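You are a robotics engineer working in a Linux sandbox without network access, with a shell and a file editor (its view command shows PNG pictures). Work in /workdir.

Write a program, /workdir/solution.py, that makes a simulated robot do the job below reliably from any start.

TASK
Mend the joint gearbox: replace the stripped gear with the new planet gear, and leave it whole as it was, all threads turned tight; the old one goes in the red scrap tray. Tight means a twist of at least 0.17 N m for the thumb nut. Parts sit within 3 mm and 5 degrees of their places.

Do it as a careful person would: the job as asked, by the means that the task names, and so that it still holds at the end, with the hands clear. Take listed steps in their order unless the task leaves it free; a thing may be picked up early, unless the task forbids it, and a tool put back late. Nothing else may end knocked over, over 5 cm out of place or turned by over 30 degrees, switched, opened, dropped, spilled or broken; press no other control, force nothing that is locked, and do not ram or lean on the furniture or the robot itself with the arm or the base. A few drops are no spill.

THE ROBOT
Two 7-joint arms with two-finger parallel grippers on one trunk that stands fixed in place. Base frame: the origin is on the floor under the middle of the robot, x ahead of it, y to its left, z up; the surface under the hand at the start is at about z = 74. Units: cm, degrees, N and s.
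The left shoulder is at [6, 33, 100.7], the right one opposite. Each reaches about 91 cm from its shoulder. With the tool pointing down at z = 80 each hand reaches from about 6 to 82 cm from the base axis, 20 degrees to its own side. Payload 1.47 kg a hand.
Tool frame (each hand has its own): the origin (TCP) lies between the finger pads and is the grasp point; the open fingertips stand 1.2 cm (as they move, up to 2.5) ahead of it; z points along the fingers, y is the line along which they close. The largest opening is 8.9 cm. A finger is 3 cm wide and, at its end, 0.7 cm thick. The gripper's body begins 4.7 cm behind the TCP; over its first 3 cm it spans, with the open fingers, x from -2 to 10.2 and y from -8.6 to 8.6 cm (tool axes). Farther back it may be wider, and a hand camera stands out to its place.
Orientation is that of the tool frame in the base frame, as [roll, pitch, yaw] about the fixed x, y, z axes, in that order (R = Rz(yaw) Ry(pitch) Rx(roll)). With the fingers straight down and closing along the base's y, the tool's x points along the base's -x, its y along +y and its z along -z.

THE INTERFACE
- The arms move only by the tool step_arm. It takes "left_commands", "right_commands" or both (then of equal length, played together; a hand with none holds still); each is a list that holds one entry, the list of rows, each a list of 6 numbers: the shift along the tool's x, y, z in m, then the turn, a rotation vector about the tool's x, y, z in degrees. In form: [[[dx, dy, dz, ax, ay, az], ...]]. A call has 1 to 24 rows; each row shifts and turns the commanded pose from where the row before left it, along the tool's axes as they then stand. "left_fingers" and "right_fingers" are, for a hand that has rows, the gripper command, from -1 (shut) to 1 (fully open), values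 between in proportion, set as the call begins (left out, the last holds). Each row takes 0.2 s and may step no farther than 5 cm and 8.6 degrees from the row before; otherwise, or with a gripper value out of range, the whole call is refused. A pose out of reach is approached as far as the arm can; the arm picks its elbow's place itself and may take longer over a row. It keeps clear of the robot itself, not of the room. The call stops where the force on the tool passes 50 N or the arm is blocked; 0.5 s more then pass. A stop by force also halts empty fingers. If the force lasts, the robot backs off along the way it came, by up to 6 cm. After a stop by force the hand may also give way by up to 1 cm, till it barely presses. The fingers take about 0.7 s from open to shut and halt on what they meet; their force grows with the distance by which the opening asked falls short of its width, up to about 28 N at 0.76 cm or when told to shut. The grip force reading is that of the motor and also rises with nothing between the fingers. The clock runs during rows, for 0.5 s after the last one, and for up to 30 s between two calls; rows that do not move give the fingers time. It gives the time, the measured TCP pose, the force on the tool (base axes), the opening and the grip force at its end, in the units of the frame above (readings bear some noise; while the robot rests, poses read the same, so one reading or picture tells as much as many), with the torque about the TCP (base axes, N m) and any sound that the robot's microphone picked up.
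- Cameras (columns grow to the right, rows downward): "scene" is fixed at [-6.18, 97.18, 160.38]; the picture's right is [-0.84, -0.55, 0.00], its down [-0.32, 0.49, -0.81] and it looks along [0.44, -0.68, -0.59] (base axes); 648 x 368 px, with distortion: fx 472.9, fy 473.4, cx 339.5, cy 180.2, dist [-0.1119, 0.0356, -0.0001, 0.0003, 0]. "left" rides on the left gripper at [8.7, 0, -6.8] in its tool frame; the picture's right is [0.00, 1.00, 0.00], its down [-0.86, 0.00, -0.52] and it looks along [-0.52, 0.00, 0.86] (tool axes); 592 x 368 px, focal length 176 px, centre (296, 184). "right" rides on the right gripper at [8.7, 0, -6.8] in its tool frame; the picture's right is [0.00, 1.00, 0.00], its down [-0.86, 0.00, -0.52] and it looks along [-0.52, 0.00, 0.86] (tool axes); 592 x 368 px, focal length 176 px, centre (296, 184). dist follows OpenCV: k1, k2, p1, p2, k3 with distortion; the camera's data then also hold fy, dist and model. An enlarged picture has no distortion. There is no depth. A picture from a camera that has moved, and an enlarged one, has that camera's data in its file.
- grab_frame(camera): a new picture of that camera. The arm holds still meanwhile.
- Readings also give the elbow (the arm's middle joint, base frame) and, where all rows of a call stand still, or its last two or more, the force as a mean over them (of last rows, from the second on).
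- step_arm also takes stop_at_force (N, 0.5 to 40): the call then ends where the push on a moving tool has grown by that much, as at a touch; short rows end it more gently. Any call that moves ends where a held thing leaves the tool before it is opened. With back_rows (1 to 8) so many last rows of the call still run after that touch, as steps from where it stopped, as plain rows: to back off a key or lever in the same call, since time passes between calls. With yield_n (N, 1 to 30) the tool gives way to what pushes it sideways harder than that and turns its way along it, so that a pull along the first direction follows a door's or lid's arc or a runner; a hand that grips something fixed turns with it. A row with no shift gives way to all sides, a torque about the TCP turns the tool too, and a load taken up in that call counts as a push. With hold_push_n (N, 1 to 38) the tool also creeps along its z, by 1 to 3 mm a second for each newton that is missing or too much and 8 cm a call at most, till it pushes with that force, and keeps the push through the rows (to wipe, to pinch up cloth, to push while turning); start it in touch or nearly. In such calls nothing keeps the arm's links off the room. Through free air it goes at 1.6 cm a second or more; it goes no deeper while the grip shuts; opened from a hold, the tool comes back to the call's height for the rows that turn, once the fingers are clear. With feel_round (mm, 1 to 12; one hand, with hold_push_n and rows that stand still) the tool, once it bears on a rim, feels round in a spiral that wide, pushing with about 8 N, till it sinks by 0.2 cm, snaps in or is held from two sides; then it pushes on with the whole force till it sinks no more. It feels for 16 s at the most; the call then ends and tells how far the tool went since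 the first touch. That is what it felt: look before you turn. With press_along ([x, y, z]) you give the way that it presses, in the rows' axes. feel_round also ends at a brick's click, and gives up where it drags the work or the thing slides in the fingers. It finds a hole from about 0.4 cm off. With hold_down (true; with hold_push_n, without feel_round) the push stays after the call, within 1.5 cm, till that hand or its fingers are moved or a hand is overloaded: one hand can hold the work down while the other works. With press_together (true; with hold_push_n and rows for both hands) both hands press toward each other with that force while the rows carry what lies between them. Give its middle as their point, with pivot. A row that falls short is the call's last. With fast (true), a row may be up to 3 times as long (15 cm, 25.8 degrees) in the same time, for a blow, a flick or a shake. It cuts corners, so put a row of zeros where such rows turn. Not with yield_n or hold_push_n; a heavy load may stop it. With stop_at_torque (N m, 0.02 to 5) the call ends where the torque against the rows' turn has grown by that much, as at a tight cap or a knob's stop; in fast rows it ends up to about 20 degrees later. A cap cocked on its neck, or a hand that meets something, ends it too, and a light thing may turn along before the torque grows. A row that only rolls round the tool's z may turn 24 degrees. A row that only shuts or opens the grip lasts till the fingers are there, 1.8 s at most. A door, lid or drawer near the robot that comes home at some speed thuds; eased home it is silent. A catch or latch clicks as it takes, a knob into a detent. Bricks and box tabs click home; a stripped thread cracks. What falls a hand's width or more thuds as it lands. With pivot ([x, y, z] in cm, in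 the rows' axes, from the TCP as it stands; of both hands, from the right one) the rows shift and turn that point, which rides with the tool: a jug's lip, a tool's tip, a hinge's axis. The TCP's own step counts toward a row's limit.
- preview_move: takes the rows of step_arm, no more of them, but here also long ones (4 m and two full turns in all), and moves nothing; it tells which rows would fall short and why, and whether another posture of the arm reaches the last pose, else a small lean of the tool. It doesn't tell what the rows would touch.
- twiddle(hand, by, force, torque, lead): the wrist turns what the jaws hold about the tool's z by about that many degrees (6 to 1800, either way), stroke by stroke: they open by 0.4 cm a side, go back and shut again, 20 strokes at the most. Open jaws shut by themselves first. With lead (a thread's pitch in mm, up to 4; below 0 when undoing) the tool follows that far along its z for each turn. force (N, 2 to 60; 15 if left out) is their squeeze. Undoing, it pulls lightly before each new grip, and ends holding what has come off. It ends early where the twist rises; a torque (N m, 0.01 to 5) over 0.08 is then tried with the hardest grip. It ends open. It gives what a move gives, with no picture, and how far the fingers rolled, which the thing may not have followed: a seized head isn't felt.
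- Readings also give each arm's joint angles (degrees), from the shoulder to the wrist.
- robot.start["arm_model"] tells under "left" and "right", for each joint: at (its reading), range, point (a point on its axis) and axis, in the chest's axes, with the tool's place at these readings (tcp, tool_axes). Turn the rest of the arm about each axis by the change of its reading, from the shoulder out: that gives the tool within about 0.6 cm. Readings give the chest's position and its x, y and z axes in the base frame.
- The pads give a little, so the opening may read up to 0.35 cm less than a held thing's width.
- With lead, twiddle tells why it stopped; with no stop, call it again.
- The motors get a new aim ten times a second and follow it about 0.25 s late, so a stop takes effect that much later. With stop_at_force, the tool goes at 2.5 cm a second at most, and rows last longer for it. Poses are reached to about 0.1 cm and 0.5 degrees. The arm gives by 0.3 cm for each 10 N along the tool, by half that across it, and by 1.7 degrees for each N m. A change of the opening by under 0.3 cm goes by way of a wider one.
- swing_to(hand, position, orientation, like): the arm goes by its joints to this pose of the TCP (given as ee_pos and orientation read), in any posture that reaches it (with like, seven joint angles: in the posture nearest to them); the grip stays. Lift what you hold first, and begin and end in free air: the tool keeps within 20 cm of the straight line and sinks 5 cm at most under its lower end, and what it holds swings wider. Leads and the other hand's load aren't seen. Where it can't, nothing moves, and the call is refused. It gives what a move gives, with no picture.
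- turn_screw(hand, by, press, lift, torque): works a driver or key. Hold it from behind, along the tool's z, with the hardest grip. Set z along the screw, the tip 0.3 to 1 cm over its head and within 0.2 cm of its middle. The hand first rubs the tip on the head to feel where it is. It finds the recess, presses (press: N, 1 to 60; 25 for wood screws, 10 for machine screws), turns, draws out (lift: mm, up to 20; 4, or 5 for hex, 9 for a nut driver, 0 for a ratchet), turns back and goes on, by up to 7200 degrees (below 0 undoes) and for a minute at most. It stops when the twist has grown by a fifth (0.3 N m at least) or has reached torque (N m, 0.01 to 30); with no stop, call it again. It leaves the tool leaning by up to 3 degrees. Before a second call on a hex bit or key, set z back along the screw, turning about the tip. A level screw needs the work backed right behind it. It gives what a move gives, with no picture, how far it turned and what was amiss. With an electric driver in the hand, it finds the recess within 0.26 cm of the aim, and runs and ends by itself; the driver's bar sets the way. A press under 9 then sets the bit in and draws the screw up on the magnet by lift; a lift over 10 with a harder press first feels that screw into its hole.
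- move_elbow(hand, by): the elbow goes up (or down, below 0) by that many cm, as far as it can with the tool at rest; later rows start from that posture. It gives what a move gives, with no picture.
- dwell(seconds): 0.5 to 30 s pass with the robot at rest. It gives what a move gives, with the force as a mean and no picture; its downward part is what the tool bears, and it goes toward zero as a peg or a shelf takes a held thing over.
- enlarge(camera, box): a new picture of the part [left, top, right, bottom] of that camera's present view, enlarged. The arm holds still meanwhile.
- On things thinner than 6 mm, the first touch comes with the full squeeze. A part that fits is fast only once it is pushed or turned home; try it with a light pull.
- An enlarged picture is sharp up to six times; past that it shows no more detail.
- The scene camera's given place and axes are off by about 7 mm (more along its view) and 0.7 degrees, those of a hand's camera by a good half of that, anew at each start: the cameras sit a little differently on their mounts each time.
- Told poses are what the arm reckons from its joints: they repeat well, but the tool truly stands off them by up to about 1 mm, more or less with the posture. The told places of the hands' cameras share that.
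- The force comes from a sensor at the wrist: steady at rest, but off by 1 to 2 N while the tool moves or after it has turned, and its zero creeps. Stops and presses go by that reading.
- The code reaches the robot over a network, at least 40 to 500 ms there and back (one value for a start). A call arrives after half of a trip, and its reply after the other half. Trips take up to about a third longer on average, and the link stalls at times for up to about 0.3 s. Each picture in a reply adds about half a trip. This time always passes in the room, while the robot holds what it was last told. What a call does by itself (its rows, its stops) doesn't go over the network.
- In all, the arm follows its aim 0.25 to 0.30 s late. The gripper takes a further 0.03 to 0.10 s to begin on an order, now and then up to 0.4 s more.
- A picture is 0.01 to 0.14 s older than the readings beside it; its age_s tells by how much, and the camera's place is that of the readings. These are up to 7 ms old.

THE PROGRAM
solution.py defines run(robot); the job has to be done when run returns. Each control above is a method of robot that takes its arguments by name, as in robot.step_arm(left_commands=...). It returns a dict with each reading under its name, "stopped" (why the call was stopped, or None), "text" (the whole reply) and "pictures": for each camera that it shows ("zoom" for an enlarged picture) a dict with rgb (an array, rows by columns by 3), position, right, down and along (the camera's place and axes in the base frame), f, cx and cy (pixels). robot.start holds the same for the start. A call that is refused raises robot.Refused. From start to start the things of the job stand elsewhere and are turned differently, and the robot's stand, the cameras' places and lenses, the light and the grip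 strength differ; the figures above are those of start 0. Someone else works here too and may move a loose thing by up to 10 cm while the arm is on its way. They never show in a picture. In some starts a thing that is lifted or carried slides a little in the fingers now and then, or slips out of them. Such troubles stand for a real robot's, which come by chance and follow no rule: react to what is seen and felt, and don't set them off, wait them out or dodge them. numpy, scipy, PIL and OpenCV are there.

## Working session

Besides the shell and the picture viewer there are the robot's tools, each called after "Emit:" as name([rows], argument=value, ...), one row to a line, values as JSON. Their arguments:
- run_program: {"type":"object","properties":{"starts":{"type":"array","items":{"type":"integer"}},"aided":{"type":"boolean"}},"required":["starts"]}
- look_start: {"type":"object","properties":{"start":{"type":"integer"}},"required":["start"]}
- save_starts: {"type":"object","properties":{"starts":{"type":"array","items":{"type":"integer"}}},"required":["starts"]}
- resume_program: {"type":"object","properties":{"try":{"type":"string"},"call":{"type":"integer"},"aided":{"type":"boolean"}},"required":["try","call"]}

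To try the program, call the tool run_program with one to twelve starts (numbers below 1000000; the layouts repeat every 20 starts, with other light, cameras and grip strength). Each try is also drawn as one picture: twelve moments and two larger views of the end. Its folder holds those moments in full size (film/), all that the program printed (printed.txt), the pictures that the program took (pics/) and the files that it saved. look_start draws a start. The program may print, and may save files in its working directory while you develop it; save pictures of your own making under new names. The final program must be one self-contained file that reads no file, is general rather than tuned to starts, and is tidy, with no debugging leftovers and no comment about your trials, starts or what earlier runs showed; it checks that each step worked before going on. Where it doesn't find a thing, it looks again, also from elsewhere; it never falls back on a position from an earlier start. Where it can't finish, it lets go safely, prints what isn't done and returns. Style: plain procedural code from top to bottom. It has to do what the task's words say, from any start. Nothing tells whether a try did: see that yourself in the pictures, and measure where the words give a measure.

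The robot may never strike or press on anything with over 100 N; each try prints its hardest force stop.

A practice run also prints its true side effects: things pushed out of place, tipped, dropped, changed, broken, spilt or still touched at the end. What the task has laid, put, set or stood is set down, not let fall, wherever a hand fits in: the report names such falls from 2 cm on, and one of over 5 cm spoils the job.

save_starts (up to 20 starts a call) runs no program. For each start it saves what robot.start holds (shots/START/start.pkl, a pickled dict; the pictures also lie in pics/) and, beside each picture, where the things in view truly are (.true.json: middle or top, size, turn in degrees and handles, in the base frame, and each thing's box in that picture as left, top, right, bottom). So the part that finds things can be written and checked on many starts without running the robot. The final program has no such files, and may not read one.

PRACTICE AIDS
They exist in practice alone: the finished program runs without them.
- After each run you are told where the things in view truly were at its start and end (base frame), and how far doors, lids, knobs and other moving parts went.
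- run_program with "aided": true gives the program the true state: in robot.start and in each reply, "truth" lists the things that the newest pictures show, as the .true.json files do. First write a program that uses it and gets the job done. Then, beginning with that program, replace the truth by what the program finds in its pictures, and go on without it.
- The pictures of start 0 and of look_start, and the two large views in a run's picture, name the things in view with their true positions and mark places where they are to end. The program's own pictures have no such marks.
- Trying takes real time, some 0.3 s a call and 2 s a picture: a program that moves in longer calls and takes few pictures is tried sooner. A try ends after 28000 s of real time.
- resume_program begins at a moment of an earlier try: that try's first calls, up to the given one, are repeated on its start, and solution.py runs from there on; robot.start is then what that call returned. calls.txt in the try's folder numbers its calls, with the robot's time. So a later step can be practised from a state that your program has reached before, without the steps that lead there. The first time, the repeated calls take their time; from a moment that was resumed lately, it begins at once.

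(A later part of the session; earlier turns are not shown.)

```bash
cd /workdir && wc -l dev/main.py && sed -n 1,450p dev/main.py
```

```text
1302 dev/main.py
"""Replace the stripped planet gear of the joint gearbox.

The three thumb nuts and the keeper plate are taken off and set on the table,
the stripped gear goes into the scrap tray, the new gear onto its pin, and the
plate and the nuts go back on. Everything is found with the hand cameras.
Lengths are in cm and angles in degrees, in the base frame unless noted.
"""
from contextlib import suppress
from itertools import product
from types import SimpleNamespace

import cv2
import numpy as np
from numpy.linalg import norm
from scipy import ndimage, optimize
from scipy.spatial.distance import cdist
from scipy.spatial.transform import Rotation

TABLE = 74.0
TRAY_FLOOR, TRAY_RIM = TABLE + 0.4, TABLE + 3.0
BOX_FLOOR = TABLE + 4.3             # the gears rest on it
CLEAR = BOX_FLOOR + 6.3             # whatever is higher passes over the gearbox
CARRIER = 4.05                      # from the gearbox's axis to each stud
RING_TEETH, GEAR_TEETH = 42, 15
PITCH, THREAD = 0.125, 0.81         # a nut's travel in one turn, and in all
STROKE = 300                        # the wrist's roll between two grips
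TORQUES = (0.26, 0.25, 0.23, 0.21)  # N m; 0.17 is asked for, and weak fingers slip at the first
SEATED = 0.3                        # a part this close over its seat is home
OPEN = 8.88
REACH = 67.0                        # level distance from a shoulder, tool down
SHOULDER = {"left": np.array([6, 33, 0.0]), "right": np.array([6, -33, 0.0])}
MIRROR = {"left": -1, "right": 1}   # the left arm's joints count the other way
REST = {"left": (32, 48, 110), "right": (32, -48, 110)}
LOOKOUTS = [(38, -6, 113), (32, 8, 108), (34, -24, 108), (48, -4, 108)]
TRIES = 6
UP, LEVEL, STILL = np.array([0, 0, 1.0]), np.eye(3), np.zeros(6)
BLUENESS, REDNESS = np.float32([-1, 0, 1]), np.float32([1, -1, 0])

now = SimpleNamespace()             # what is known of the robot and the work


class Trouble(Exception):
    """A step went wrong and has to be begun again."""


class FellShort(Trouble):
    """The arm did not get to a pose."""


class Buried(Trouble):
    """A part has fallen into the gearbox, and the keeper plate is in the way."""


# ---------------------------------------------------------------- geometry

def turn(vector):
    return Rotation.from_rotvec(vector, degrees=True).as_matrix()


def heading(angle):
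    a = np.radians(angle)
    return np.stack([np.cos(a), np.sin(a), np.zeros_like(a)], -1)


def bearing(vector):
    return np.degrees(np.arctan2(vector[1], vector[0]))


def wrap(angle, period=360):
    return (angle + period / 2) % period - period / 2


def apart(a, b):
    """Level distance."""
    return norm((a - b)[..., :2], axis=-1)


def at_height(point, z):
    return np.array([point[0], point[1], z], float)


def tilt(rot):
    """How far a part's axis leans from upright."""
    return np.degrees(np.arccos(np.clip(rot[2, 2], -1, 1)))


def down(yaw, lean=0):
    """The tool pointing down with its camera facing along yaw; lean lifts the camera."""
    return turn(yaw * UP) @ np.diag([-1.0, 1, -1]) @ turn([0, lean, 0])


def yaw_and_lean(rot):
    """Split a tool orientation into its yaw and the rotation vector that leans it."""
    axis = np.cross(-UP, rot[:, 2])
    lean = axis / max(norm(axis), 1e-9) * np.degrees(np.arctan2(norm(axis), -rot[2, 2]))
    return bearing(-(turn(-lean) @ rot)[:, 0]), lean


def grid(centre, half, cell):
    steps = np.arange(-half, half + cell / 2, cell)
    x, y = np.meshgrid(steps, steps, indexing="ij")
    return centre + np.stack([x, y, 0 * x], -1)


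# ------------------------------------------------------------------ shapes
# An outline has a row for each edge point: x, y, z, the outward normal, and
# the height at which the edge shows instead when its wall faces the camera.
# A solid is a list of point clouds, one for each convex piece.
# A part's origin is the middle of its underside.

def circle(radius, z, count, at=(0, 0), hole=False):
    out = heading(np.arange(count) * 360 / count)
    return np.column_stack([radius * out + [*at, z], -out if hole else out, np.full(count, z)])


def segment(a, b, z, foot, count):
    a, b = np.array(a), np.array(b)
    dx, dy = (b - a) / norm(b - a)
    return np.array([[*(a + (b - a) * (i + 0.5) / count), z, -dy, dx, 0, foot] for i in range(count)])


def star(pieces, arms):
    """Mirror half an arm's outline and repeat it round the axis."""
    half = np.vstack(pieces)
    arm = np.vstack([half, half * [1, -1, 1, 1, -1, 1, 1]])
    turns = turn(np.outer(np.arange(arms) * 360 / arms, UP))
    return np.vstack([np.column_stack([arm[:, :3] @ r, arm[:, 3:6] @ r, arm[:, 6]]) for r in turns])


def shifted(outline, by):
    return outline + [*by, 0, 0, 0, by[2]]


def drum(radius, low, high, at=(0, 0)):
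    return np.vstack([circle(radius, z, 16, at[:2])[:, :3] for z in (low, high)])


STUDS = CARRIER * heading(np.array([0.0, 120, 240]))
RING = circle(7.49, 1.14, 120)
STUD_TOP = circle(0.3, 4.1, 24)
HUB = np.vstack([circle(0.635, 2.6, 48, hole=True), circle(1.085, 2.57, 48)])
TEETH = star([segment((2.0, 0.24), (2.25, 0.2), 1.0, 0.2, 1),
              segment((2.25, 0.2), (2.5, 0.07), 1.0, 0.2, 2)], GEAR_TEETH)

# seat: height over the gearbox's floor; grip, width: the TCP's height and the
# opening when the part is held upright; period: the turn that leaves it alike;
# shown: the least share of the outline that is seen when it is held or mounted.
NUT = dict(
    outline=np.vstack([circle(0.455, 1.8, 40, hole=True), circle(1.157, 1.8, 47)]),
    solid=[drum(1.16, 0.7, 1.8), drum(0.78, 0, 0.7)],
    tint=None, radius=1.2, height=1.8, area=4.5, seat=3.2, grip=2.9, width=2.4, period=None, shown=0.72)
GEAR = dict(
    outline=HUB,
    solid=[drum(2.3, 0.1, 1.1), drum(1.1, 1.1, 2.6)],
    tint=None, radius=2.5, height=2.6, area=15, seat=0.0, grip=3.95, width=2.2, period=24, shown=0.55)
PLATE = dict(
    outline=star([segment((1.1, 1.19), (CARRIER, 1.07), 0.58, 0.58, 8),
                  circle(1.07, 0.58, 32, (CARRIER, 0))[1:9],
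                  circle(0.48, 0.58, 20, (CARRIER, 0), hole=True)[1:10]], 3),
    solid=[np.vstack([drum(1.15, 0, 0.6, s * stud) for s in (0, 0.5, 1)]) for stud in STUDS]
    + [drum(0.8, 0.6, 1.9)],
    tint=REDNESS, radius=5.2, height=1.9, area=30, seat=2.6, grip=3.35, width=1.6, period=120, shown=0.42)
SUN_SOLID = [drum(2.05, 0.1, 1.2), drum(1.0, 1.2, 2.6)]


def new_part(name, kind, colour, stud):
    return SimpleNamespace(**kind, name=name, colour=colour, stud=stud,
                           pos=None, rot=LEVEL, mounted=False)


def stud_yaw(stud):
    return now.box_yaw + 120 * stud


def seat_of(part):
    offset = 0 if part.stud is None else CARRIER * heading(stud_yaw(part.stud))
    return now.box + offset + part.seat * UP


def middle_of(part):
    return part.pos + part.rot[:, 2] * part.height / 2


def in_tray(point):
    return bool(np.all(abs((point - now.tray) @ now.tray_rot)[:2] < now.tray_half))


def ground_at(point):
    """The height of what a loose part would lie on."""
    return BOX_FLOOR if apart(point, now.box) < 7.5 else TRAY_FLOOR if in_tray(point) else TABLE


def known_things(but):
    """Colour and convex pieces of all things whose places are known, lowest first."""
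    bottom = grid(np.zeros(3), 1, 0.1) * [*now.tray_half, 0]
    walls = [np.vstack([side - 0.4 * UP, side + 2.6 * UP]) for side in (*bottom[::20], *bottom.swapaxes(0, 1)[::20])]
    things = [("red", [bottom[::20, ::20].reshape(-1, 3), *walls], now.tray, now.tray_rot),
              ("gold", SUN_SOLID, now.box, LEVEL)]
    things += [("cream", GEAR["solid"], now.box + CARRIER * heading(stud_yaw(k)), LEVEL)
               for k in range(3) if k != now.old.stud]
    things += [(p.colour, p.solid, p.pos, p.rot) for p in now.parts if p is not but and p.pos is not None]
    things.sort(key=lambda thing: thing[2][2])
    return [(colour, [pos + piece @ rot.T for piece in solid]) for colour, solid, pos, rot in things]


# ---------------------------------------------------------------- pictures

def with_mount(view, mount):
    """The view with its camera shifted and turned along the camera's own axes."""
    return {**view, "eye": view["eye"] + view["axes"] @ mount[:3], "axes": view["axes"] @ turn(mount[3:])}


def as_view(picture):
    view = dict(image=picture["rgb"] * now.balance[now.hand], eye=np.array(picture["position"]),
                axes=np.column_stack([picture[axis] for axis in ("right", "down", "along")]),
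                f=picture["f"], centre=np.array([picture["cx"], picture["cy"]]))
    return with_mount(view, now.mount.get(now.hand, STILL))


def project(view, points):
    local = (points - view["eye"]) @ view["axes"]
    return view["centre"] + view["f"] * local[..., :2] / np.maximum(local[..., 2:], 0.1)


def sample(view, points, image=None):
    """What the picture (or a mask of it) shows at a 2-D array of points; NaN outside."""
    uv = project(view, points).astype(np.float32)
    image = view["image"] if image is None else image.astype(np.float32)
    return cv2.remap(image, uv[..., 0], uv[..., 1], cv2.INTER_LINEAR, borderValue=(np.nan,) * 3)


def wide_view():
    """The working hand's whole picture; notes where its camera sits on the tool."""
    view = as_view(now.robot.grab_frame(camera=now.hand)["pictures"][now.hand])
    pos, rot = tool_pose()
    now.camera = {**view, "eye": (view["eye"] - pos) @ rot, "axes": rot.T @ view["axes"]}
    return view


def close_view(point, radius):
    """An enlarged picture of what lies within radius of a point."""
    pos, rot = tool_pose()
    camera, local = now.camera, (point - pos) @ rot
    size = np.array(camera["image"].shape[1::-1])
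    depth = max((local - camera["eye"]) @ camera["axes"][:, 2], 1)
    half = size * min(radius * camera["f"] / depth / size[1], 0.45)
    middle = np.clip(project(camera, local), half, size - half)
    box = [int(v) for v in (*(middle - half), *(middle + half))]
    return as_view(now.robot.enlarge(camera=now.hand, box=box)["pictures"]["zoom"])


def colour_mask(view, colour):
    smooth = cv2.GaussianBlur(view["image"], (0, 0), 1.0) / 255
    h, s, v = cv2.split(cv2.cvtColor(smooth, cv2.COLOR_RGB2HSV))
    warm = (h > 20) & (h < 80)
    return {"blue": (h > 200) & (h < 235) & (s > 0.3) & (v > 0.15),
            "red": ((h > 345) | (h < 14)) & (s > 0.45) & (v > 0.1),
            "gold": warm & ((s > 0.56) & (v > 0.06) | (s > 0.22) & (v > 0.85)),
            "brown": warm & (h < 50) & (s > 0.28) & (s < 0.56) & (v > 0.08) & (v < 0.85),
            "cream": warm & (s > 0.08) & (s < 0.24) & (v > 0.25),
            "glare": (v > 0.88) & (s < 0.22),
            "grey": s < 0.13}[colour]


def share(view, colour, points):
    """The share of the points that show the colour."""
    return np.nan_to_num(sample(view, points[None], colour_mask(view, colour))).mean()


def silhouette(view, pieces, shape):
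    mask = np.zeros(shape, np.uint8)
    for piece in pieces:
        corners = np.clip(project(view, piece) * 16, -1e5, 1e5).astype(np.int32)
        cv2.fillConvexPoly(mask, cv2.convexHull(corners), 1, shift=4)
    return mask


# ------------------------------------------------------- matching outlines

def visible_edges(view, outline, pos, rot):
    points, normals = outline[:, :3].copy(), outline[:, 3:6]
    wall_seen = (((view["eye"] - pos) @ rot - points) * normals).sum(1) > 0
    points[wall_seen, 2] = outline[wall_seen, 6]
    return points, normals


def contrast(inner, outer, tint):
    """The step in one tint, or in any colour if tint is None."""
    return np.nan_to_num(norm(inner - outer, axis=-1) if tint is None else (inner - outer) @ tint)


def search(view, outline, places, gap, yaws=(0,), tint=None):
    """Of the places and yaws, the pose at which the outline lies best on edges."""
    places, results = np.reshape(places, (-1, 1, 3)), []
    for yaw in yaws:
        rot = turn(yaw * UP)
        points, normals = visible_edges(view, outline, places.mean((0, 1)), rot)
        points, out = places + points @ rot.T, gap * normals @ rot.T
        across, along = (contrast(sample(view, points - d), sample(view, points + d), tint)
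                         for d in (out, np.cross(out, UP)))
        score = ((across - abs(along)) / (abs(across) + abs(along) + 30)).mean(1)
        results.append((score.max(), places[score.argmax(), 0], rot))
    return max(results, key=lambda result: result[0])


def edge_hits(view, outline, pos, rot, reach, tint):
    """For outline points with an edge within reach: point, normal and the edge's camera ray."""
    points, normals = visible_edges(view, outline, pos, rot)
    step = norm(pos - view["eye"]) / view["f"] / 2
    count = int(reach / step) + 6
    offsets = np.arange(-count, count + 1) * step
    lines = pos + (points[:, None] + offsets[:, None] * normals[:, None]) @ rot.T
    profile = ndimage.gaussian_filter1d(sample(view, lines), 2, axis=1)
    slope = contrast(profile[:, :-2], profile[:, 2:], tint)
    before, here, after, offsets = slope[:, :-2], slope[:, 1:-1], slope[:, 2:], offsets[2:-2]
    peak = (here >= before) & (here > after) & (before > 0) & (after > 0) & (here > 1.5)
    best = np.arange(len(points)), np.argmax(peak * here / (1 + (2 * offsets / reach) ** 2), 1)
    exact = offsets + step / 2 * (after - before) / np.maximum(2 * here - before - after, 1e-6)
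    rays = (pos + (points + exact[best][:, None] * normals) @ rot.T - view["eye"]) @ view["axes"]
    return points[peak[best]], normals[peak[best]], rays[peak[best]]


def misfit(view, hits, pos, rot):
    """How far outside the outline each edge lies."""
    points, normals, rays = hits
    eye, rays = (view["eye"] - pos) @ rot, rays @ view["axes"].T @ rot
    seen = eye + rays * ((points[:, 2] - eye[2]) / rays[:, 2])[:, None]
    return ((seen - points) * normals).sum(1)


def fit(view, outline, pos, rot, spread, reach, tint=None):
    """Refine a pose whose x, y, z and yaw may be off by spread.

    Returns the pose and the share of the outline that then lies on edges.
    """
    def pose(x):
        return pos + x[:3] * spread[:3], turn(x[3] * spread[3] * UP) @ rot

    def errors(x, hits):
        return np.r_[misfit(view, hits, *pose(x)) / noise, x]

    noise, x = max(0.025, 0.7 * norm(pos - view["eye"]) / view["f"]), np.zeros(4)
    for narrow, loss in ((1, "soft_l1"), (0.5, "cauchy"), (0.3, "cauchy"), (0, "cauchy")):
        hits = edge_hits(view, outline, *pose(x), max(narrow * reach, 2 * noise), tint)
        x = optimize.least_squares(errors, x, loss=loss, args=(hits,)).x
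    return *pose(x), np.sum(abs(misfit(view, hits, *pose(x))) < 1.5 * noise) / len(outline)


def shows_colour(view, part, pos):
    """Whether the top of the part, standing at pos, has the part's colour."""
    face = pos + circle(0.36 * part.width, part.height, 24)[:, :3]
    return share(view, part.colour, face) + share(view, "glare", face) > 0.5


def match_part(view, part, places, yaws, least):
    """The pose of the part if it stands upright at one of the places, else None."""
    gap, slack = (0.2, 10) if part is now.plate else (0.06, 0)
    _, pos, rot = search(view, part.outline, places, gap, yaws, part.tint)
    pos, rot, quality = fit(view, part.outline, pos, rot, (1, 1, 0, slack), 2 * gap, part.tint)
    return (pos, rot) if quality > least and shows_colour(view, part, pos) else None


def height_on_plumb(view, part, seen, plumb):
    """The height of a part that was matched at one point and is known to stand straight over or under another."""
    sight = seen + part.outline[0, 2] * UP - view["eye"]
    return seen[2] + sight[2] * (plumb - seen)[:2] @ sight[:2] / norm(sight[:2]) ** 2


def match_ring(view, near, half):
    """The gearbox's place as told by its blue ring, or None."""
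    slack = 0.0 if now.hand in now.mount else 0.7       # an uncalibrated camera misjudges the height too
    places = np.stack([grid(near + z * UP, half, 0.2) for z in np.unique(slack * np.arange(-2, 3))])
    _, pos, _ = search(view, RING, places, 0.2, tint=BLUENESS)
    pos, _, quality = fit(view, RING, pos, LEVEL, (5, 5, slack, 0), 0.3, BLUENESS)
    return pos if quality > 0.3 and share(view, "blue", pos + RING[:, :3] * 0.95) > 0.3 else None


# ------------------------------------------------------------------ moving

def reading(name):
    return np.array(now.reply[f"{now.hand}_{name}"], float)


def tool_pose():
    return reading("ee_pos"), Rotation.from_euler("xyz", reading("orientation"), degrees=True).as_matrix()


def tool_yaw():
    return yaw_and_lean(tool_pose()[1])[0]


def wrist_for(pos, yaw):
    """The last joint's angle at a pose, with the elbow up; its range is about 180 each way."""
    return wrap(180 + bearing(pos - SHOULDER[now.hand]) - yaw)


def wrist_angle():
    """The angle that the last joint would now have with the elbow up."""
    joint = MIRROR[now.hand] * reading("joint angles")[6]
    return joint + wrap(wrist_for(tool_pose()[0], tool_yaw()) - joint)


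def follow_held():
    """Move the held part's pose along with the tool; notice if the part is gone."""
    part, (pos, rot) = now.held, tool_pose()
    part.pos, part.rot = pos + rot @ now.grip[0], rot @ now.grip[1]
    if reading("gripper_width") < 0.3:
        now.held = None
        raise Trouble(f"the {part.name} slipped out of the fingers")


def play(rows, width=None, **options):
    """Run rows (cm and degrees, tool axes). True if a stop that was asked for ended them."""
    if width is not None:
        options[f"{now.hand}_fingers"] = float(min(width / OPEN, 1) * 2 - 1)
    for first in range(0, len(rows), 24):
        batch = np.array(rows[first:first + 24]) / [100, 100, 100, 1, 1, 1]
        options[f"{now.hand}_commands"] = [batch.tolist()]
        now.reply = now.robot.step_arm(**options)
        stop = now.reply["stopped"]
        if now.held:
            follow_held()
        if stop and "left the tool" in stop:
            return False
        if stop and "as was asked" not in stop and "torque grew" not in stop and "feel_round" not in options:
            raise Trouble(stop)
        if stop:
            return True
    return False


def move(pos, rot, step=4.0, may_unwind=False, **options):
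    """Go straight to a pose. True if a touch ended the move before it."""
    shoulder = SHOULDER[now.hand]
    for _ in range(3):
        start, frame = tool_pose()
        (yaw, lean), (end_yaw, end_lean) = yaw_and_lean(frame), yaw_and_lean(rot)
        swing = wrap(end_yaw - yaw)
        wrist = wrist_angle() + bearing(pos - shoulder) - bearing(start - shoulder) - swing
        if may_unwind and abs(wrist) > 183:
            swing += 360 * np.sign(wrist)
        count = int(max(norm(pos - start) / step, (abs(swing) + norm(end_lean - lean)) / 8)) + 1
        rows = []
        for done in np.arange(1, count + 1) / count:
            after = turn(lean + done * (end_lean - lean)) @ down(yaw + done * swing)
            twist = Rotation.from_matrix(frame.T @ after).as_rotvec(degrees=True)
            rows.append(np.r_[(pos - start) @ frame / count, twist])
            frame = after
        if play(rows + [STILL], **options):
            return True
```

```bash
cd /workdir && sed -n 450,900p dev/main.py
```

```text
            return True
        if norm(tool_pose()[0] - pos) < 0.35 and norm(tool_pose()[1] - rot) < 0.06:
            return False
    raise FellShort("the arm does not get to its pose")


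def roll(angle, along_thread=False, width=None, **options):
    """Turn about the tool's axis, clockwise above 0; new fingers are set first."""
    count = int(abs(angle) / 23.9) + 1
    row = [0, 0, along_thread * PITCH * angle / 360 / count, 0, 0, angle / count]
    return play([STILL] * (0 if width is None else 3) + [row] * count, width, **options)


def hang(rot):
    """How far the fingers, or what they hold, reach below the TCP."""
    points = np.array([[-1.2, 0, 2.5], [1.2, 0, 2.5]])
    if now.held:
        points = np.vstack([points, now.grip[0] + np.vstack(now.held.solid) @ now.grip[1].T])
    return -(points @ rot[2]).min()


def rise():
    """Straight up, till the hand and its load would pass over the gearbox."""
    pos, rot = tool_pose()
    if pos[2] < CLEAR + hang(rot) - 0.3:
        if move(at_height(pos, CLEAR + hang(rot)), rot, 0.5, stop_at_force=15):
            now.held = None                             # what is caught is not pulled at again
            raise Trouble("the hand caught on something on its way up")


def travel(pos, rot, width=None):
    """Go to a pose, or to over it if it is low, passing above everything."""
    rise()
    pos = at_height(pos, max(pos[2], CLEAR + hang(rot)))
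    step = 2.0 if now.held else 4.0
    try:
        move(pos, rot, step, may_unwind=True, width=width)
    except FellShort:
        go_high(LOOKOUTS[0])
        move(pos, rot, step, may_unwind=True, width=width)


def lower(pos, rot, beyond, force):
    """Down to a pose, and gently on by up to beyond, till a touch. Returns the height over the pose."""
    if not move(pos + 0.7 * UP, rot, 0.4, stop_at_force=6):
        move(pos - beyond * UP, rot, 0.15, stop_at_force=force)
    return tool_pose()[0][2] - pos[2]


def in_reach(pos):
    """The nearest point at the same height that the working hand reaches."""
    shoulder = at_height(SHOULDER[now.hand], pos[2])
    most = np.sqrt(REACH ** 2 - max(pos[2] - 78, 0) ** 2)
    return shoulder + (pos - shoulder) * np.clip(apart(pos, shoulder), 20, most) / apart(pos, shoulder)


def go_high(place):
    """Swing to a high place, ending with the elbow up and the camera facing ahead."""
    with suppress(FellShort):                           # the swing also frees an arm that is at a joint's end
        rise()
        pos, rot = tool_pose()
        move(in_reach(at_height(pos, max(pos[2], 102))), rot, width=None if now.held else OPEN)
    place, side = in_reach(np.array(place, float)), MIRROR[now.hand]
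    posture = np.array([side * bearing(place - SHOULDER[now.hand]) - 25, 0, 25, 100, 0, 90, side * wrist_for(place, 0)])
    try:
        now.reply = now.robot.swing_to(hand=now.hand, position=place.tolist(), orientation=[180, 0, 180],
                                       like=posture.tolist())
    except now.robot.Refused:
        move(place, down(0), may_unwind=True)
    if now.held:
        follow_held()


# ------------------------------------------------------- room for the hand

def obstacles(but):
    """What the hand has to keep off, as columns: x, y, top, radius."""
    rim = now.box + circle(6.9, 1.2, 36)[:, :3]
    corners = at_height(now.box, TABLE + 1.2) + 9.2 * heading(now.box_yaw + np.arange(45.0, 360, 90))
    groups = [(now.box[None], 8), (rim, 0.9), (corners, 2), (now.clutter, 1),
              (now.box + 4.1 * UP + CARRIER * heading(stud_yaw(np.arange(3.0))), 0.6)]
    for piece in (piece for _, pieces in known_things(but) for piece in pieces):
        top = at_height(piece.mean(0), piece[:, 2].max())
        groups += [(piece, 0.15), (top[None], apart(piece, top).min())]
    return np.vstack([np.column_stack([tops, np.full(len(tops), radius)]) for tops, radius in groups])


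def hand_points(width):
    """Points of the hand in the tool frame, each with the room it should have."""
    layers = [(2.5, 0.75), (1.6, 0.75), (0.7, 1.4), (-1.5, 3.0)]
    fingers = [(x, side * (width / 2 + y), z, 0.4) for z, thick in layers for y in (0, thick)
               for side in (-1, 1) for x in (-1.3, -0.65, 0, 0.65, 1.3)]
    body = [(x, y, z, 2.0) for z, back in ((-4.7, -2), (-9, -4.5), (-16, -8), (-24, -15))
            for x in np.linspace(back, 10.2, 6) for y in np.linspace(-8, 8, 7)]
    return np.array(fingers + body)


def roomiest(options, but=None):
    """Of the options (position, orientation, opening, cost), the best for room, reach and turning."""
    columns, wrist_now = obstacles(but), wrist_angle()

    def cost(option):
        pos, rot, width, extra = option
        hand = hand_points(width)
        points, near = pos + hand[:, :3] @ rot.T, columns[apart(columns[:, :3], pos) < 30]
        gaps = np.maximum(cdist(points[:, :2], near[:, :2]) - near[:, 3], points[:, 2:] - near[:, 2])
        crowding = max((1 - gaps.min(1, initial=9) / hand[:, 3]).max(), 0)
        wrist = wrist_for(pos, yaw_and_lean(rot)[0])
        turning = abs(wrist - wrist_now) / 1500 + max(abs(wrist) - 140, 0) / 300
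        return extra + crowding + norm(in_reach(pos) - pos) / 4 + turning

    return min(options, key=cost)[:3]


def look_from_above(point, height, radius):
    """A close view with the camera that high, nearly straight over the point."""
    options = [(point + (8.7 - 0.22 * height) * heading(yaw) + (height - 6.8) * UP, down(yaw), OPEN, 0)
               for yaw in tool_yaw() + np.arange(0.0, 360, 30)]
    pos, rot, _ = roomiest(options, now.held)
    travel(in_reach(pos), rot)
    return close_view(point, radius)


def free_spots(part):
    """Some places on the bare table for the part, each with its cost."""
    free = now.bare & (apart(now.map, now.box) > 11.5)
    for other in now.parts:
        if other is not part and other.pos is not None:
            free &= apart(now.map, other.pos) > other.radius + 0.5
    room = 0.5 * ndimage.distance_transform_edt(free) - part.radius
    to_edge = 0.5 * ndimage.distance_transform_edt(now.table) - part.radius
    stretch = apart(now.map, SHOULDER[now.hand])
    cost = apart(now.map, part.pos) + 8 * np.maximum(3.5 - room, 0) + 3 * np.maximum(10 - to_edge, 0)
    cost += sum(np.maximum(apart(now.map, shoulder) - 60, 0) for shoulder in SHOULDER.values())
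    cost[(room < 0.5) | (stretch < 27) | (stretch > 60)] = np.inf
    spots = []
    while len(spots) < 12 and np.isfinite(cost.min()):
        best = np.unravel_index(cost.argmin(), cost.shape)
        spots.append((now.map[best], cost[best] / 60))
        cost[apart(now.map, now.map[best]) < 5] = np.inf
    if not spots:
        raise Trouble(f"there is no room on the table for the {part.name}")
    return spots


# ------------------------------------------- the table, the tray, the gearbox

def map_table(view):
    """Note where the table is, where it is bare, and how high other things on it may stand."""
    light = np.nan_to_num(sample(view, now.map, cv2.GaussianBlur(view["image"].max(2), (0, 0), 1.0)))
    grey = sample(view, now.map, colour_mask(view, "grey")) > 0.5
    light /= np.percentile(light[grey & (apart(now.map, now.box) < 25)], 65)
    plain = grey & (light > 0.62) & (light < 1.3) & (ndimage.morphological_gradient(light, 3) < 0.13)
    dark, _ = ndimage.label(ndimage.binary_opening(light < 0.5, np.ones((5, 5))))
    floor = np.isin(dark, dark[0]) & (dark > 0)
    near_edge = int(np.percentile(floor.sum(0), 30)) + 8
    floor[near_edge:] = np.maximum.accumulate(floor[near_edge:])      # the wall is as grey as the table
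    now.table = ~np.maximum.accumulate(floor[::-1])[::-1]
    now.bare = plain & now.table
    other = now.table & ~plain & (apart(now.map, now.box) > 12) & (apart(now.map, now.tray) > 9)
    depth = 0.5 * ndimage.distance_transform_edt(ndimage.binary_closing(other, iterations=2))
    now.clutter = (now.map + np.minimum(2 * depth, 27)[..., None] * UP)[::3, ::3][depth[::3, ::3] > 0]


def spot_box(view):
    """Roughly where the blue ring is, or None."""
    places = now.map + (BOX_FLOOR - TABLE) * UP
    blue = np.nan_to_num(sample(view, places + 1.2 * UP, colour_mask(view, "blue")))
    radius = norm(grid(np.zeros(3), 9.5, 0.5), axis=-1)
    band, beside = abs(radius - 6.9) < 0.5, abs(abs(radius - 6.9) - 2) < 0.5
    score = cv2.filter2D(blue, -1, band / band.sum() - beside / beside.sum())
    return places.reshape(-1, 3)[score.argmax()] if score.max() > 0.45 else None


def spot_tray(view):
    """Note the tray's place if the view shows all of it."""
    places = grid(at_height(now.map.mean((0, 1)), TRAY_RIM), 45, 0.25)
    red = ndimage.binary_fill_holes(sample(view, places, colour_mask(view, "red")) > 0.5)
    blobs, count = ndimage.label(ndimage.binary_opening(red, norm(grid(np.zeros(3), 2, 0.25), axis=-1) <= 2))
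    for label in range(1, count + 1):
        centre, size, yaw = cv2.minAreaRect(places[blobs == label][:, :2].astype(np.float32))
        if 8.5 < min(size) < 12.5 and 10.5 < max(size) < 15:
            now.tray, now.tray_rot = at_height(centre, TRAY_FLOOR), turn(yaw * UP)
            now.tray_half = np.array([5.8, 4.8] if size[0] > size[1] else [4.8, 5.8])
            return True
    return False


def lookouts():
    """Whole pictures of the table from one high place after another."""
    for place in LOOKOUTS:
        go_high(place)
        yield wide_view()


def survey():
    """Find the gearbox and the tray from high up, and map the table."""
    box, tray_seen = None, False
    for view in lookouts():
        tray_seen = spot_tray(view) or tray_seen
        if box is None:
            box, overview = spot_box(view), view
        if box is not None and tray_seen:
            break
    if box is None or now.tray is None:
        raise Trouble("the gearbox or the scrap tray is not to be seen")
    if now.box is None or apart(box, now.box) > 1.2:
        now.box = box
    if not now.held:
        map_table(overview)


def carrier_outline():
    """The tops of the three studs, or of the nuts that cover them."""
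    return np.vstack([shifted(nut.outline, stud + (nut.pos[2] - BOX_FLOOR) * UP) if nut.mounted
                      else shifted(STUD_TOP, stud) for nut, stud in zip(now.nuts, STUDS)])


def place_box(pos, yaw):
    """Note the gearbox's pose; the parts on it go along."""
    now.box, now.box_yaw = pos, yaw
    for part in now.parts:
        if part.mounted:
            part.pos, part.rot = at_height(seat_of(part), part.pos[2]), turn(yaw * UP)


def carrier_yaw(view, centre):
    """Which way the studs stand, whatever is on them."""
    stack = np.vstack([STUD_TOP, HUB[::2], shifted(NUT["outline"][::2], NUT["seat"] * UP)])
    outline = np.vstack([shifted(stack, stud) for stud in STUDS] + [shifted(PLATE["outline"], PLATE["seat"] * UP)])
    _, _, rot = search(view, outline, grid(centre, 0.07, 0.07), 0.07, now.box_yaw + np.arange(-60, 60))
    return bearing(rot[:, 0])


def view_ring():
    """Look down on the gearbox, wherever it now is. Returns the view and the ring's place."""
    for _ in range(3):
        view = look_from_above(now.box + UP, 20, 10)
        centre = match_ring(view, now.box, 2.4)
        if centre is not None:
            return view, at_height(centre, BOX_FLOOR)
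        survey()
    raise Trouble("the gearbox's ring is not to be made out")


def locate_box():
    """Measure the gearbox's pose. Returns the view."""
    view, centre = view_ring()
    pos, rot, _ = fit(view, carrier_outline(), centre, turn(carrier_yaw(view, centre) * UP), (0.05, 0.05, 0, 1), 0.12)
    place_box(pos, bearing(rot[:, 0]))
    return view


def box_in_place():
    """Whether the ring, seen from where the hand is, still lies where it was measured."""
    centre = match_ring(close_view(now.box, 10), now.box, 0.6)
    return centre is not None and apart(centre, now.box) < 0.25


def calibrate():
    """Work out how the hand's camera truly sits, from views all round the gearbox's ring."""
    _, centre = view_ring()
    first = tool_yaw() + wrist_angle() - 140 * np.sign(wrist_angle())
    way, seen = np.sign(wrist_angle()), []
    for swing, ahead, aside, height in ((0, 3, 0, 22), (0, 4, 4, 13), (90, 4, -4, 13), (135, 1, 0, 11),
                                        (180, 4, 0, 13), (180, 0, 0, 20), (270, 1, 0, 11)):
        yaw = first + way * swing
        travel(in_reach(centre + ahead * heading(yaw) + aside * heading(yaw + 90) + height * UP), down(yaw))
        view = close_view(centre + UP, 10)
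        pos = match_ring(view, centre, 2.4)
        if pos is None:
            raise Trouble("the gearbox's ring was lost from sight")
        seen.append((view, edge_hits(view, RING, pos, LEVEL, 0.5, BLUENESS)))

    def errors(x):
        return np.concatenate([misfit(with_mount(view, x[:6]), hits, at_height(x[6:], BOX_FLOOR), LEVEL)
                               for view, hits in seen])

    best = optimize.least_squares(errors, np.r_[STILL, centre[:2]], loss="soft_l1", f_scale=0.02)
    if np.percentile(abs(best.fun), 90) > 0.07:
        raise Trouble("the views of the gearbox do not agree")
    now.mount[now.hand], now.box = best.x[:6], at_height(best.x[6:], BOX_FLOOR)


def stretch_to(hand, points):
    return max(apart(point, SHOULDER[hand]) for point in points)


def switch_to(hand):
    """Rest the other hand and balance this one's colours on the grey table."""
    now.hand = "left" if hand == "right" else "right"
    go_high(REST[now.hand])
    now.hand = hand
    view = next(lookouts())
    colours = sample(view, grid(at_height(LOOKOUTS[0], TABLE), 18, 0.5)).reshape(-1, 3)
    colours = colours[colours.min(1) > 50]
    now.balance[hand] = now.balance[hand] * np.median(colours.mean(1, keepdims=True) / colours, 0)


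def use_hand_for(*points):
    """Go on with a calibrated hand that reaches the points; the present one if it does so with ease."""
    best = min(SHOULDER, key=lambda hand: stretch_to(hand, points))
    if stretch_to(now.hand, points) > max(REACH - 3, stretch_to(best, points)):
        switch_to(best)
    if now.hand not in now.mount:
        calibrate()


# ------------------------------------------------------------ finding parts

def evidence(view, part):
    """Per pixel: 1 for the part's colour where no known thing explains it, -1 where the part is not."""
    coloured = colour_mask(view, part.colour)
    explained, hidden = np.zeros_like(coloured), np.zeros_like(coloured)
    margin = np.ones((2 * int(0.25 * view["f"] / (view["eye"][2] - BOX_FLOOR)) + 3,) * 2, np.uint8)
    for colour, pieces in known_things(part):
        mask = silhouette(view, pieces, coloured.shape)
        if colour == part.colour:
            explained |= cv2.dilate(mask, margin) > 0
        else:
            explained &= cv2.erode(mask, margin) == 0
            hidden |= mask > 0
    explained |= colour_mask(view, "glare") & (silhouette(view, [now.box + drum(8.4, 0, 1.2)], hidden.shape) > 0)
    return np.where(coloured, np.where(explained, 0, 1), np.where(hidden, -0.5, -1)).astype(np.float32)


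def sightings(view, part):
    """Places of blobs that have the part's colour and about its size, the likeliest first."""
    blobs = cv2.morphologyEx((evidence(view, part) > 0).astype(np.uint8), cv2.MORPH_OPEN, np.ones((3, 3)))
    _, _, stats, centres = cv2.connectedComponentsWithStats(blobs)
    found = []
    for pixels, centre in zip(stats[1:, cv2.CC_STAT_AREA], centres[1:]):
        ray = view["axes"] @ [*(centre - view["centre"]) / view["f"], 1]
        high, low = ((z + 1 - view["eye"][2]) / min(ray[2], -0.01) for z in (BOX_FLOOR + 1, TABLE))
        on_box = apart(view["eye"] + high * ray, now.box) < 8.5
        depth = high if on_box else low
        place, grain = view["eye"] + depth * ray, depth / view["f"]
        size = pixels * grain ** 2 / norm(ray) / part.area
        around = now.bare[abs(apart(now.map, place) - part.radius - 2) < 1]
        on_table = around.sum() > 0.3 * around.size or apart(place, now.box) < 12 or in_tray(place)
        reached = min(stretch_to(hand, [place]) for hand in SHOULDER) < REACH + 3
        if 0.25 < size < 2.2 and reached and (grain < 0.1 if on_box else on_table):
            found.append((abs(np.log(size)) + (0 if part.pos is None else apart(place, part.pos) / 20), place))
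    return [place for _, place in sorted(found, key=lambda item: item[0])][:3]


def upright_grasps(part, pos, rot):
    yaws = tool_yaw() - bearing(rot[:, 0]) + np.arange(0.0, 360, 15)
    return [(pos + part.grip * rot[:, 2], rot @ down(yaw), part.width + 1.2, 0) for yaw in yaws]


def stands_near(part, place):
    """Look from over a place; note the part's pose if it stands upright there."""
    place = at_height(place, ground_at(place))
    pos, rot, _ = roomiest(upright_grasps(part, place, LEVEL), part)
    travel(in_reach(pos), rot, OPEN)
    view = close_view(place + UP, part.radius + 2.5)
    cell, yaws = (0.07, [0]) if part.tint is None else (0.2, bearing(part.rot[:, 0]) + np.arange(-60, 60, 5))
    pose = match_part(view, part, grid(place, 1.8, cell), yaws, 0.8)
    if pose:
        part.pos, part.rot = pose
    if pose and part is now.new:
        _, _, rot = search(view, TEETH, part.pos, 0.06, range(part.period))
        _, part.rot, quality = fit(view, TEETH, part.pos, rot, (0, 0, 0, 5), 0.1)
        return quality > 0.4
    return pose is not None


def lies_near(part, place):
    """Look from four sides; note the part's pose, however it lies, if its silhouettes are there."""
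    yaw, seen = bearing(place - SHOULDER[now.hand]) - 50 * MIRROR[now.hand], []
    for ahead, aside in ((2, 10), (5, 0), (2, -10), (-4, 0)):
        pos = place + ahead * heading(yaw) + aside * heading(yaw + 90)
        travel(in_reach(at_height(pos, max(place[2] + 11, CLEAR + 4))), down(yaw), OPEN)
        view = close_view(place, 1.5 * part.radius + 3)
        weights = cv2.resize(evidence(view, part), None, fx=0.5, fy=0.5, interpolation=cv2.INTER_AREA)
        seen.append(({**view, "f": view["f"] / 2, "centre": view["centre"] / 2 - 0.25}, weights))
    points = np.vstack(part.solid)

    def origin(middle, rot):
        pos = middle - rot[:, 2] * part.height / 2
        least = ground_at(middle) - (points @ rot[2]).min()
        alone = apart(pos, now.box) > 11 + part.radius and apart(pos, now.tray) > 8 + part.radius
        return at_height(pos, least if alone else max(pos[2], least))

    def overlap(middle, rot):
        pos = origin(middle, rot)
        masks = [silhouette(view, [pos + piece @ rot.T for piece in part.solid], w.shape) for view, w in seen]
        areas = [cv2.countNonZero(mask) for mask in masks]
        return sum(cv2.mean(w, mask)[0] * area for (_, w), mask, area in zip(seen, masks, areas)), sum(areas)

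    def climb(middle, rot, sizes):
        score = overlap(middle, rot)
        for size in sizes:
            trial = middle + now.random.normal(0, 0.3 * size, 3), turn(now.random.normal(0, 15 * size, 3)) @ rot
            result = overlap(*trial)
            if result > score:
                score, (middle, rot) = result, trial
        return score, middle, rot

    space = np.vstack([grid(place + z * UP, part.radius + 2, 0.25) for z in np.arange(-3, 4, 0.25)])
    votes = sum(np.nan_to_num(sample(view, space, cv2.GaussianBlur(w, (0, 0), 10)), nan=-1) for view, w in seen)
    middle = space[votes > votes.max() - 0.3].mean(0)
    starts = [turn(spin * UP) @ turn([0, lean, 0]) for lean in range(0, 181, 45) for spin in range(0, 360, 72)]
    rough = sorted((climb(middle, rot, np.geomspace(1.5, 0.3, 150)) for rot in starts), key=lambda r: r[0])
    fine = [climb(middle, rot, np.geomspace(0.6, 0.05, 400)) for _, middle, rot in rough[-5:]]
    (score, area), middle, rot = max(fine, key=lambda r: r[0])
    there = score > area * (0.25 if apart(place, now.box) < 12 else 0.55)
    if there:
        part.pos, part.rot = origin(middle, rot), rot
    return there


def search_views():
    """The table from high up, then the gearbox from near, then the table from elsewhere."""
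    views = lookouts()
    yield next(views)
    yield locate_box()
    yield from views


def find(part):
    """Find a loose part and note its pose. True if it stands upright on the table or in the tray."""
    part.mounted = False
    if part.pos is not None and apart(part.pos, now.box) > 9:
        use_hand_for(part.pos)
        if stands_near(part, part.pos):
            return True
    for view in search_views():
        for place in sightings(view, part):
            use_hand_for(place)
            if apart(place, now.box) > 9 and stands_near(part, place):
                return True
            if lies_near(part, place):
                return tilt(part.rot) < 20 and part.pos[2] < TABLE + 1 and stands_near(part, part.pos)
    raise Trouble(f"the {part.name} is not to be found")


def over_seat(part):
    """How high the part sits over its seat in the gearbox; None if it is not on there."""
    seat = seat_of(part)
    rot = roomiest(upright_grasps(part, seat, LEVEL), part)[1]
    travel(in_reach(at_height(seat, CLEAR + 3)), rot, OPEN)
    view = close_view(seat + 1.5 * UP, part.radius + 1.5)
    pose = match_part(view, part, seat + np.outer(np.arange(-0.2, 2, 0.05), UP), [now.box_yaw], part.shown + 0.05)
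    part.mounted = pose is not None and apart(pose[0], seat) < 0.3
    if part.mounted:
        part.pos, part.rot = at_height(seat, height_on_plumb(view, part, pose[0], seat)), pose[1]
    return part.pos[2] - seat[2] if part.mounted else None
```

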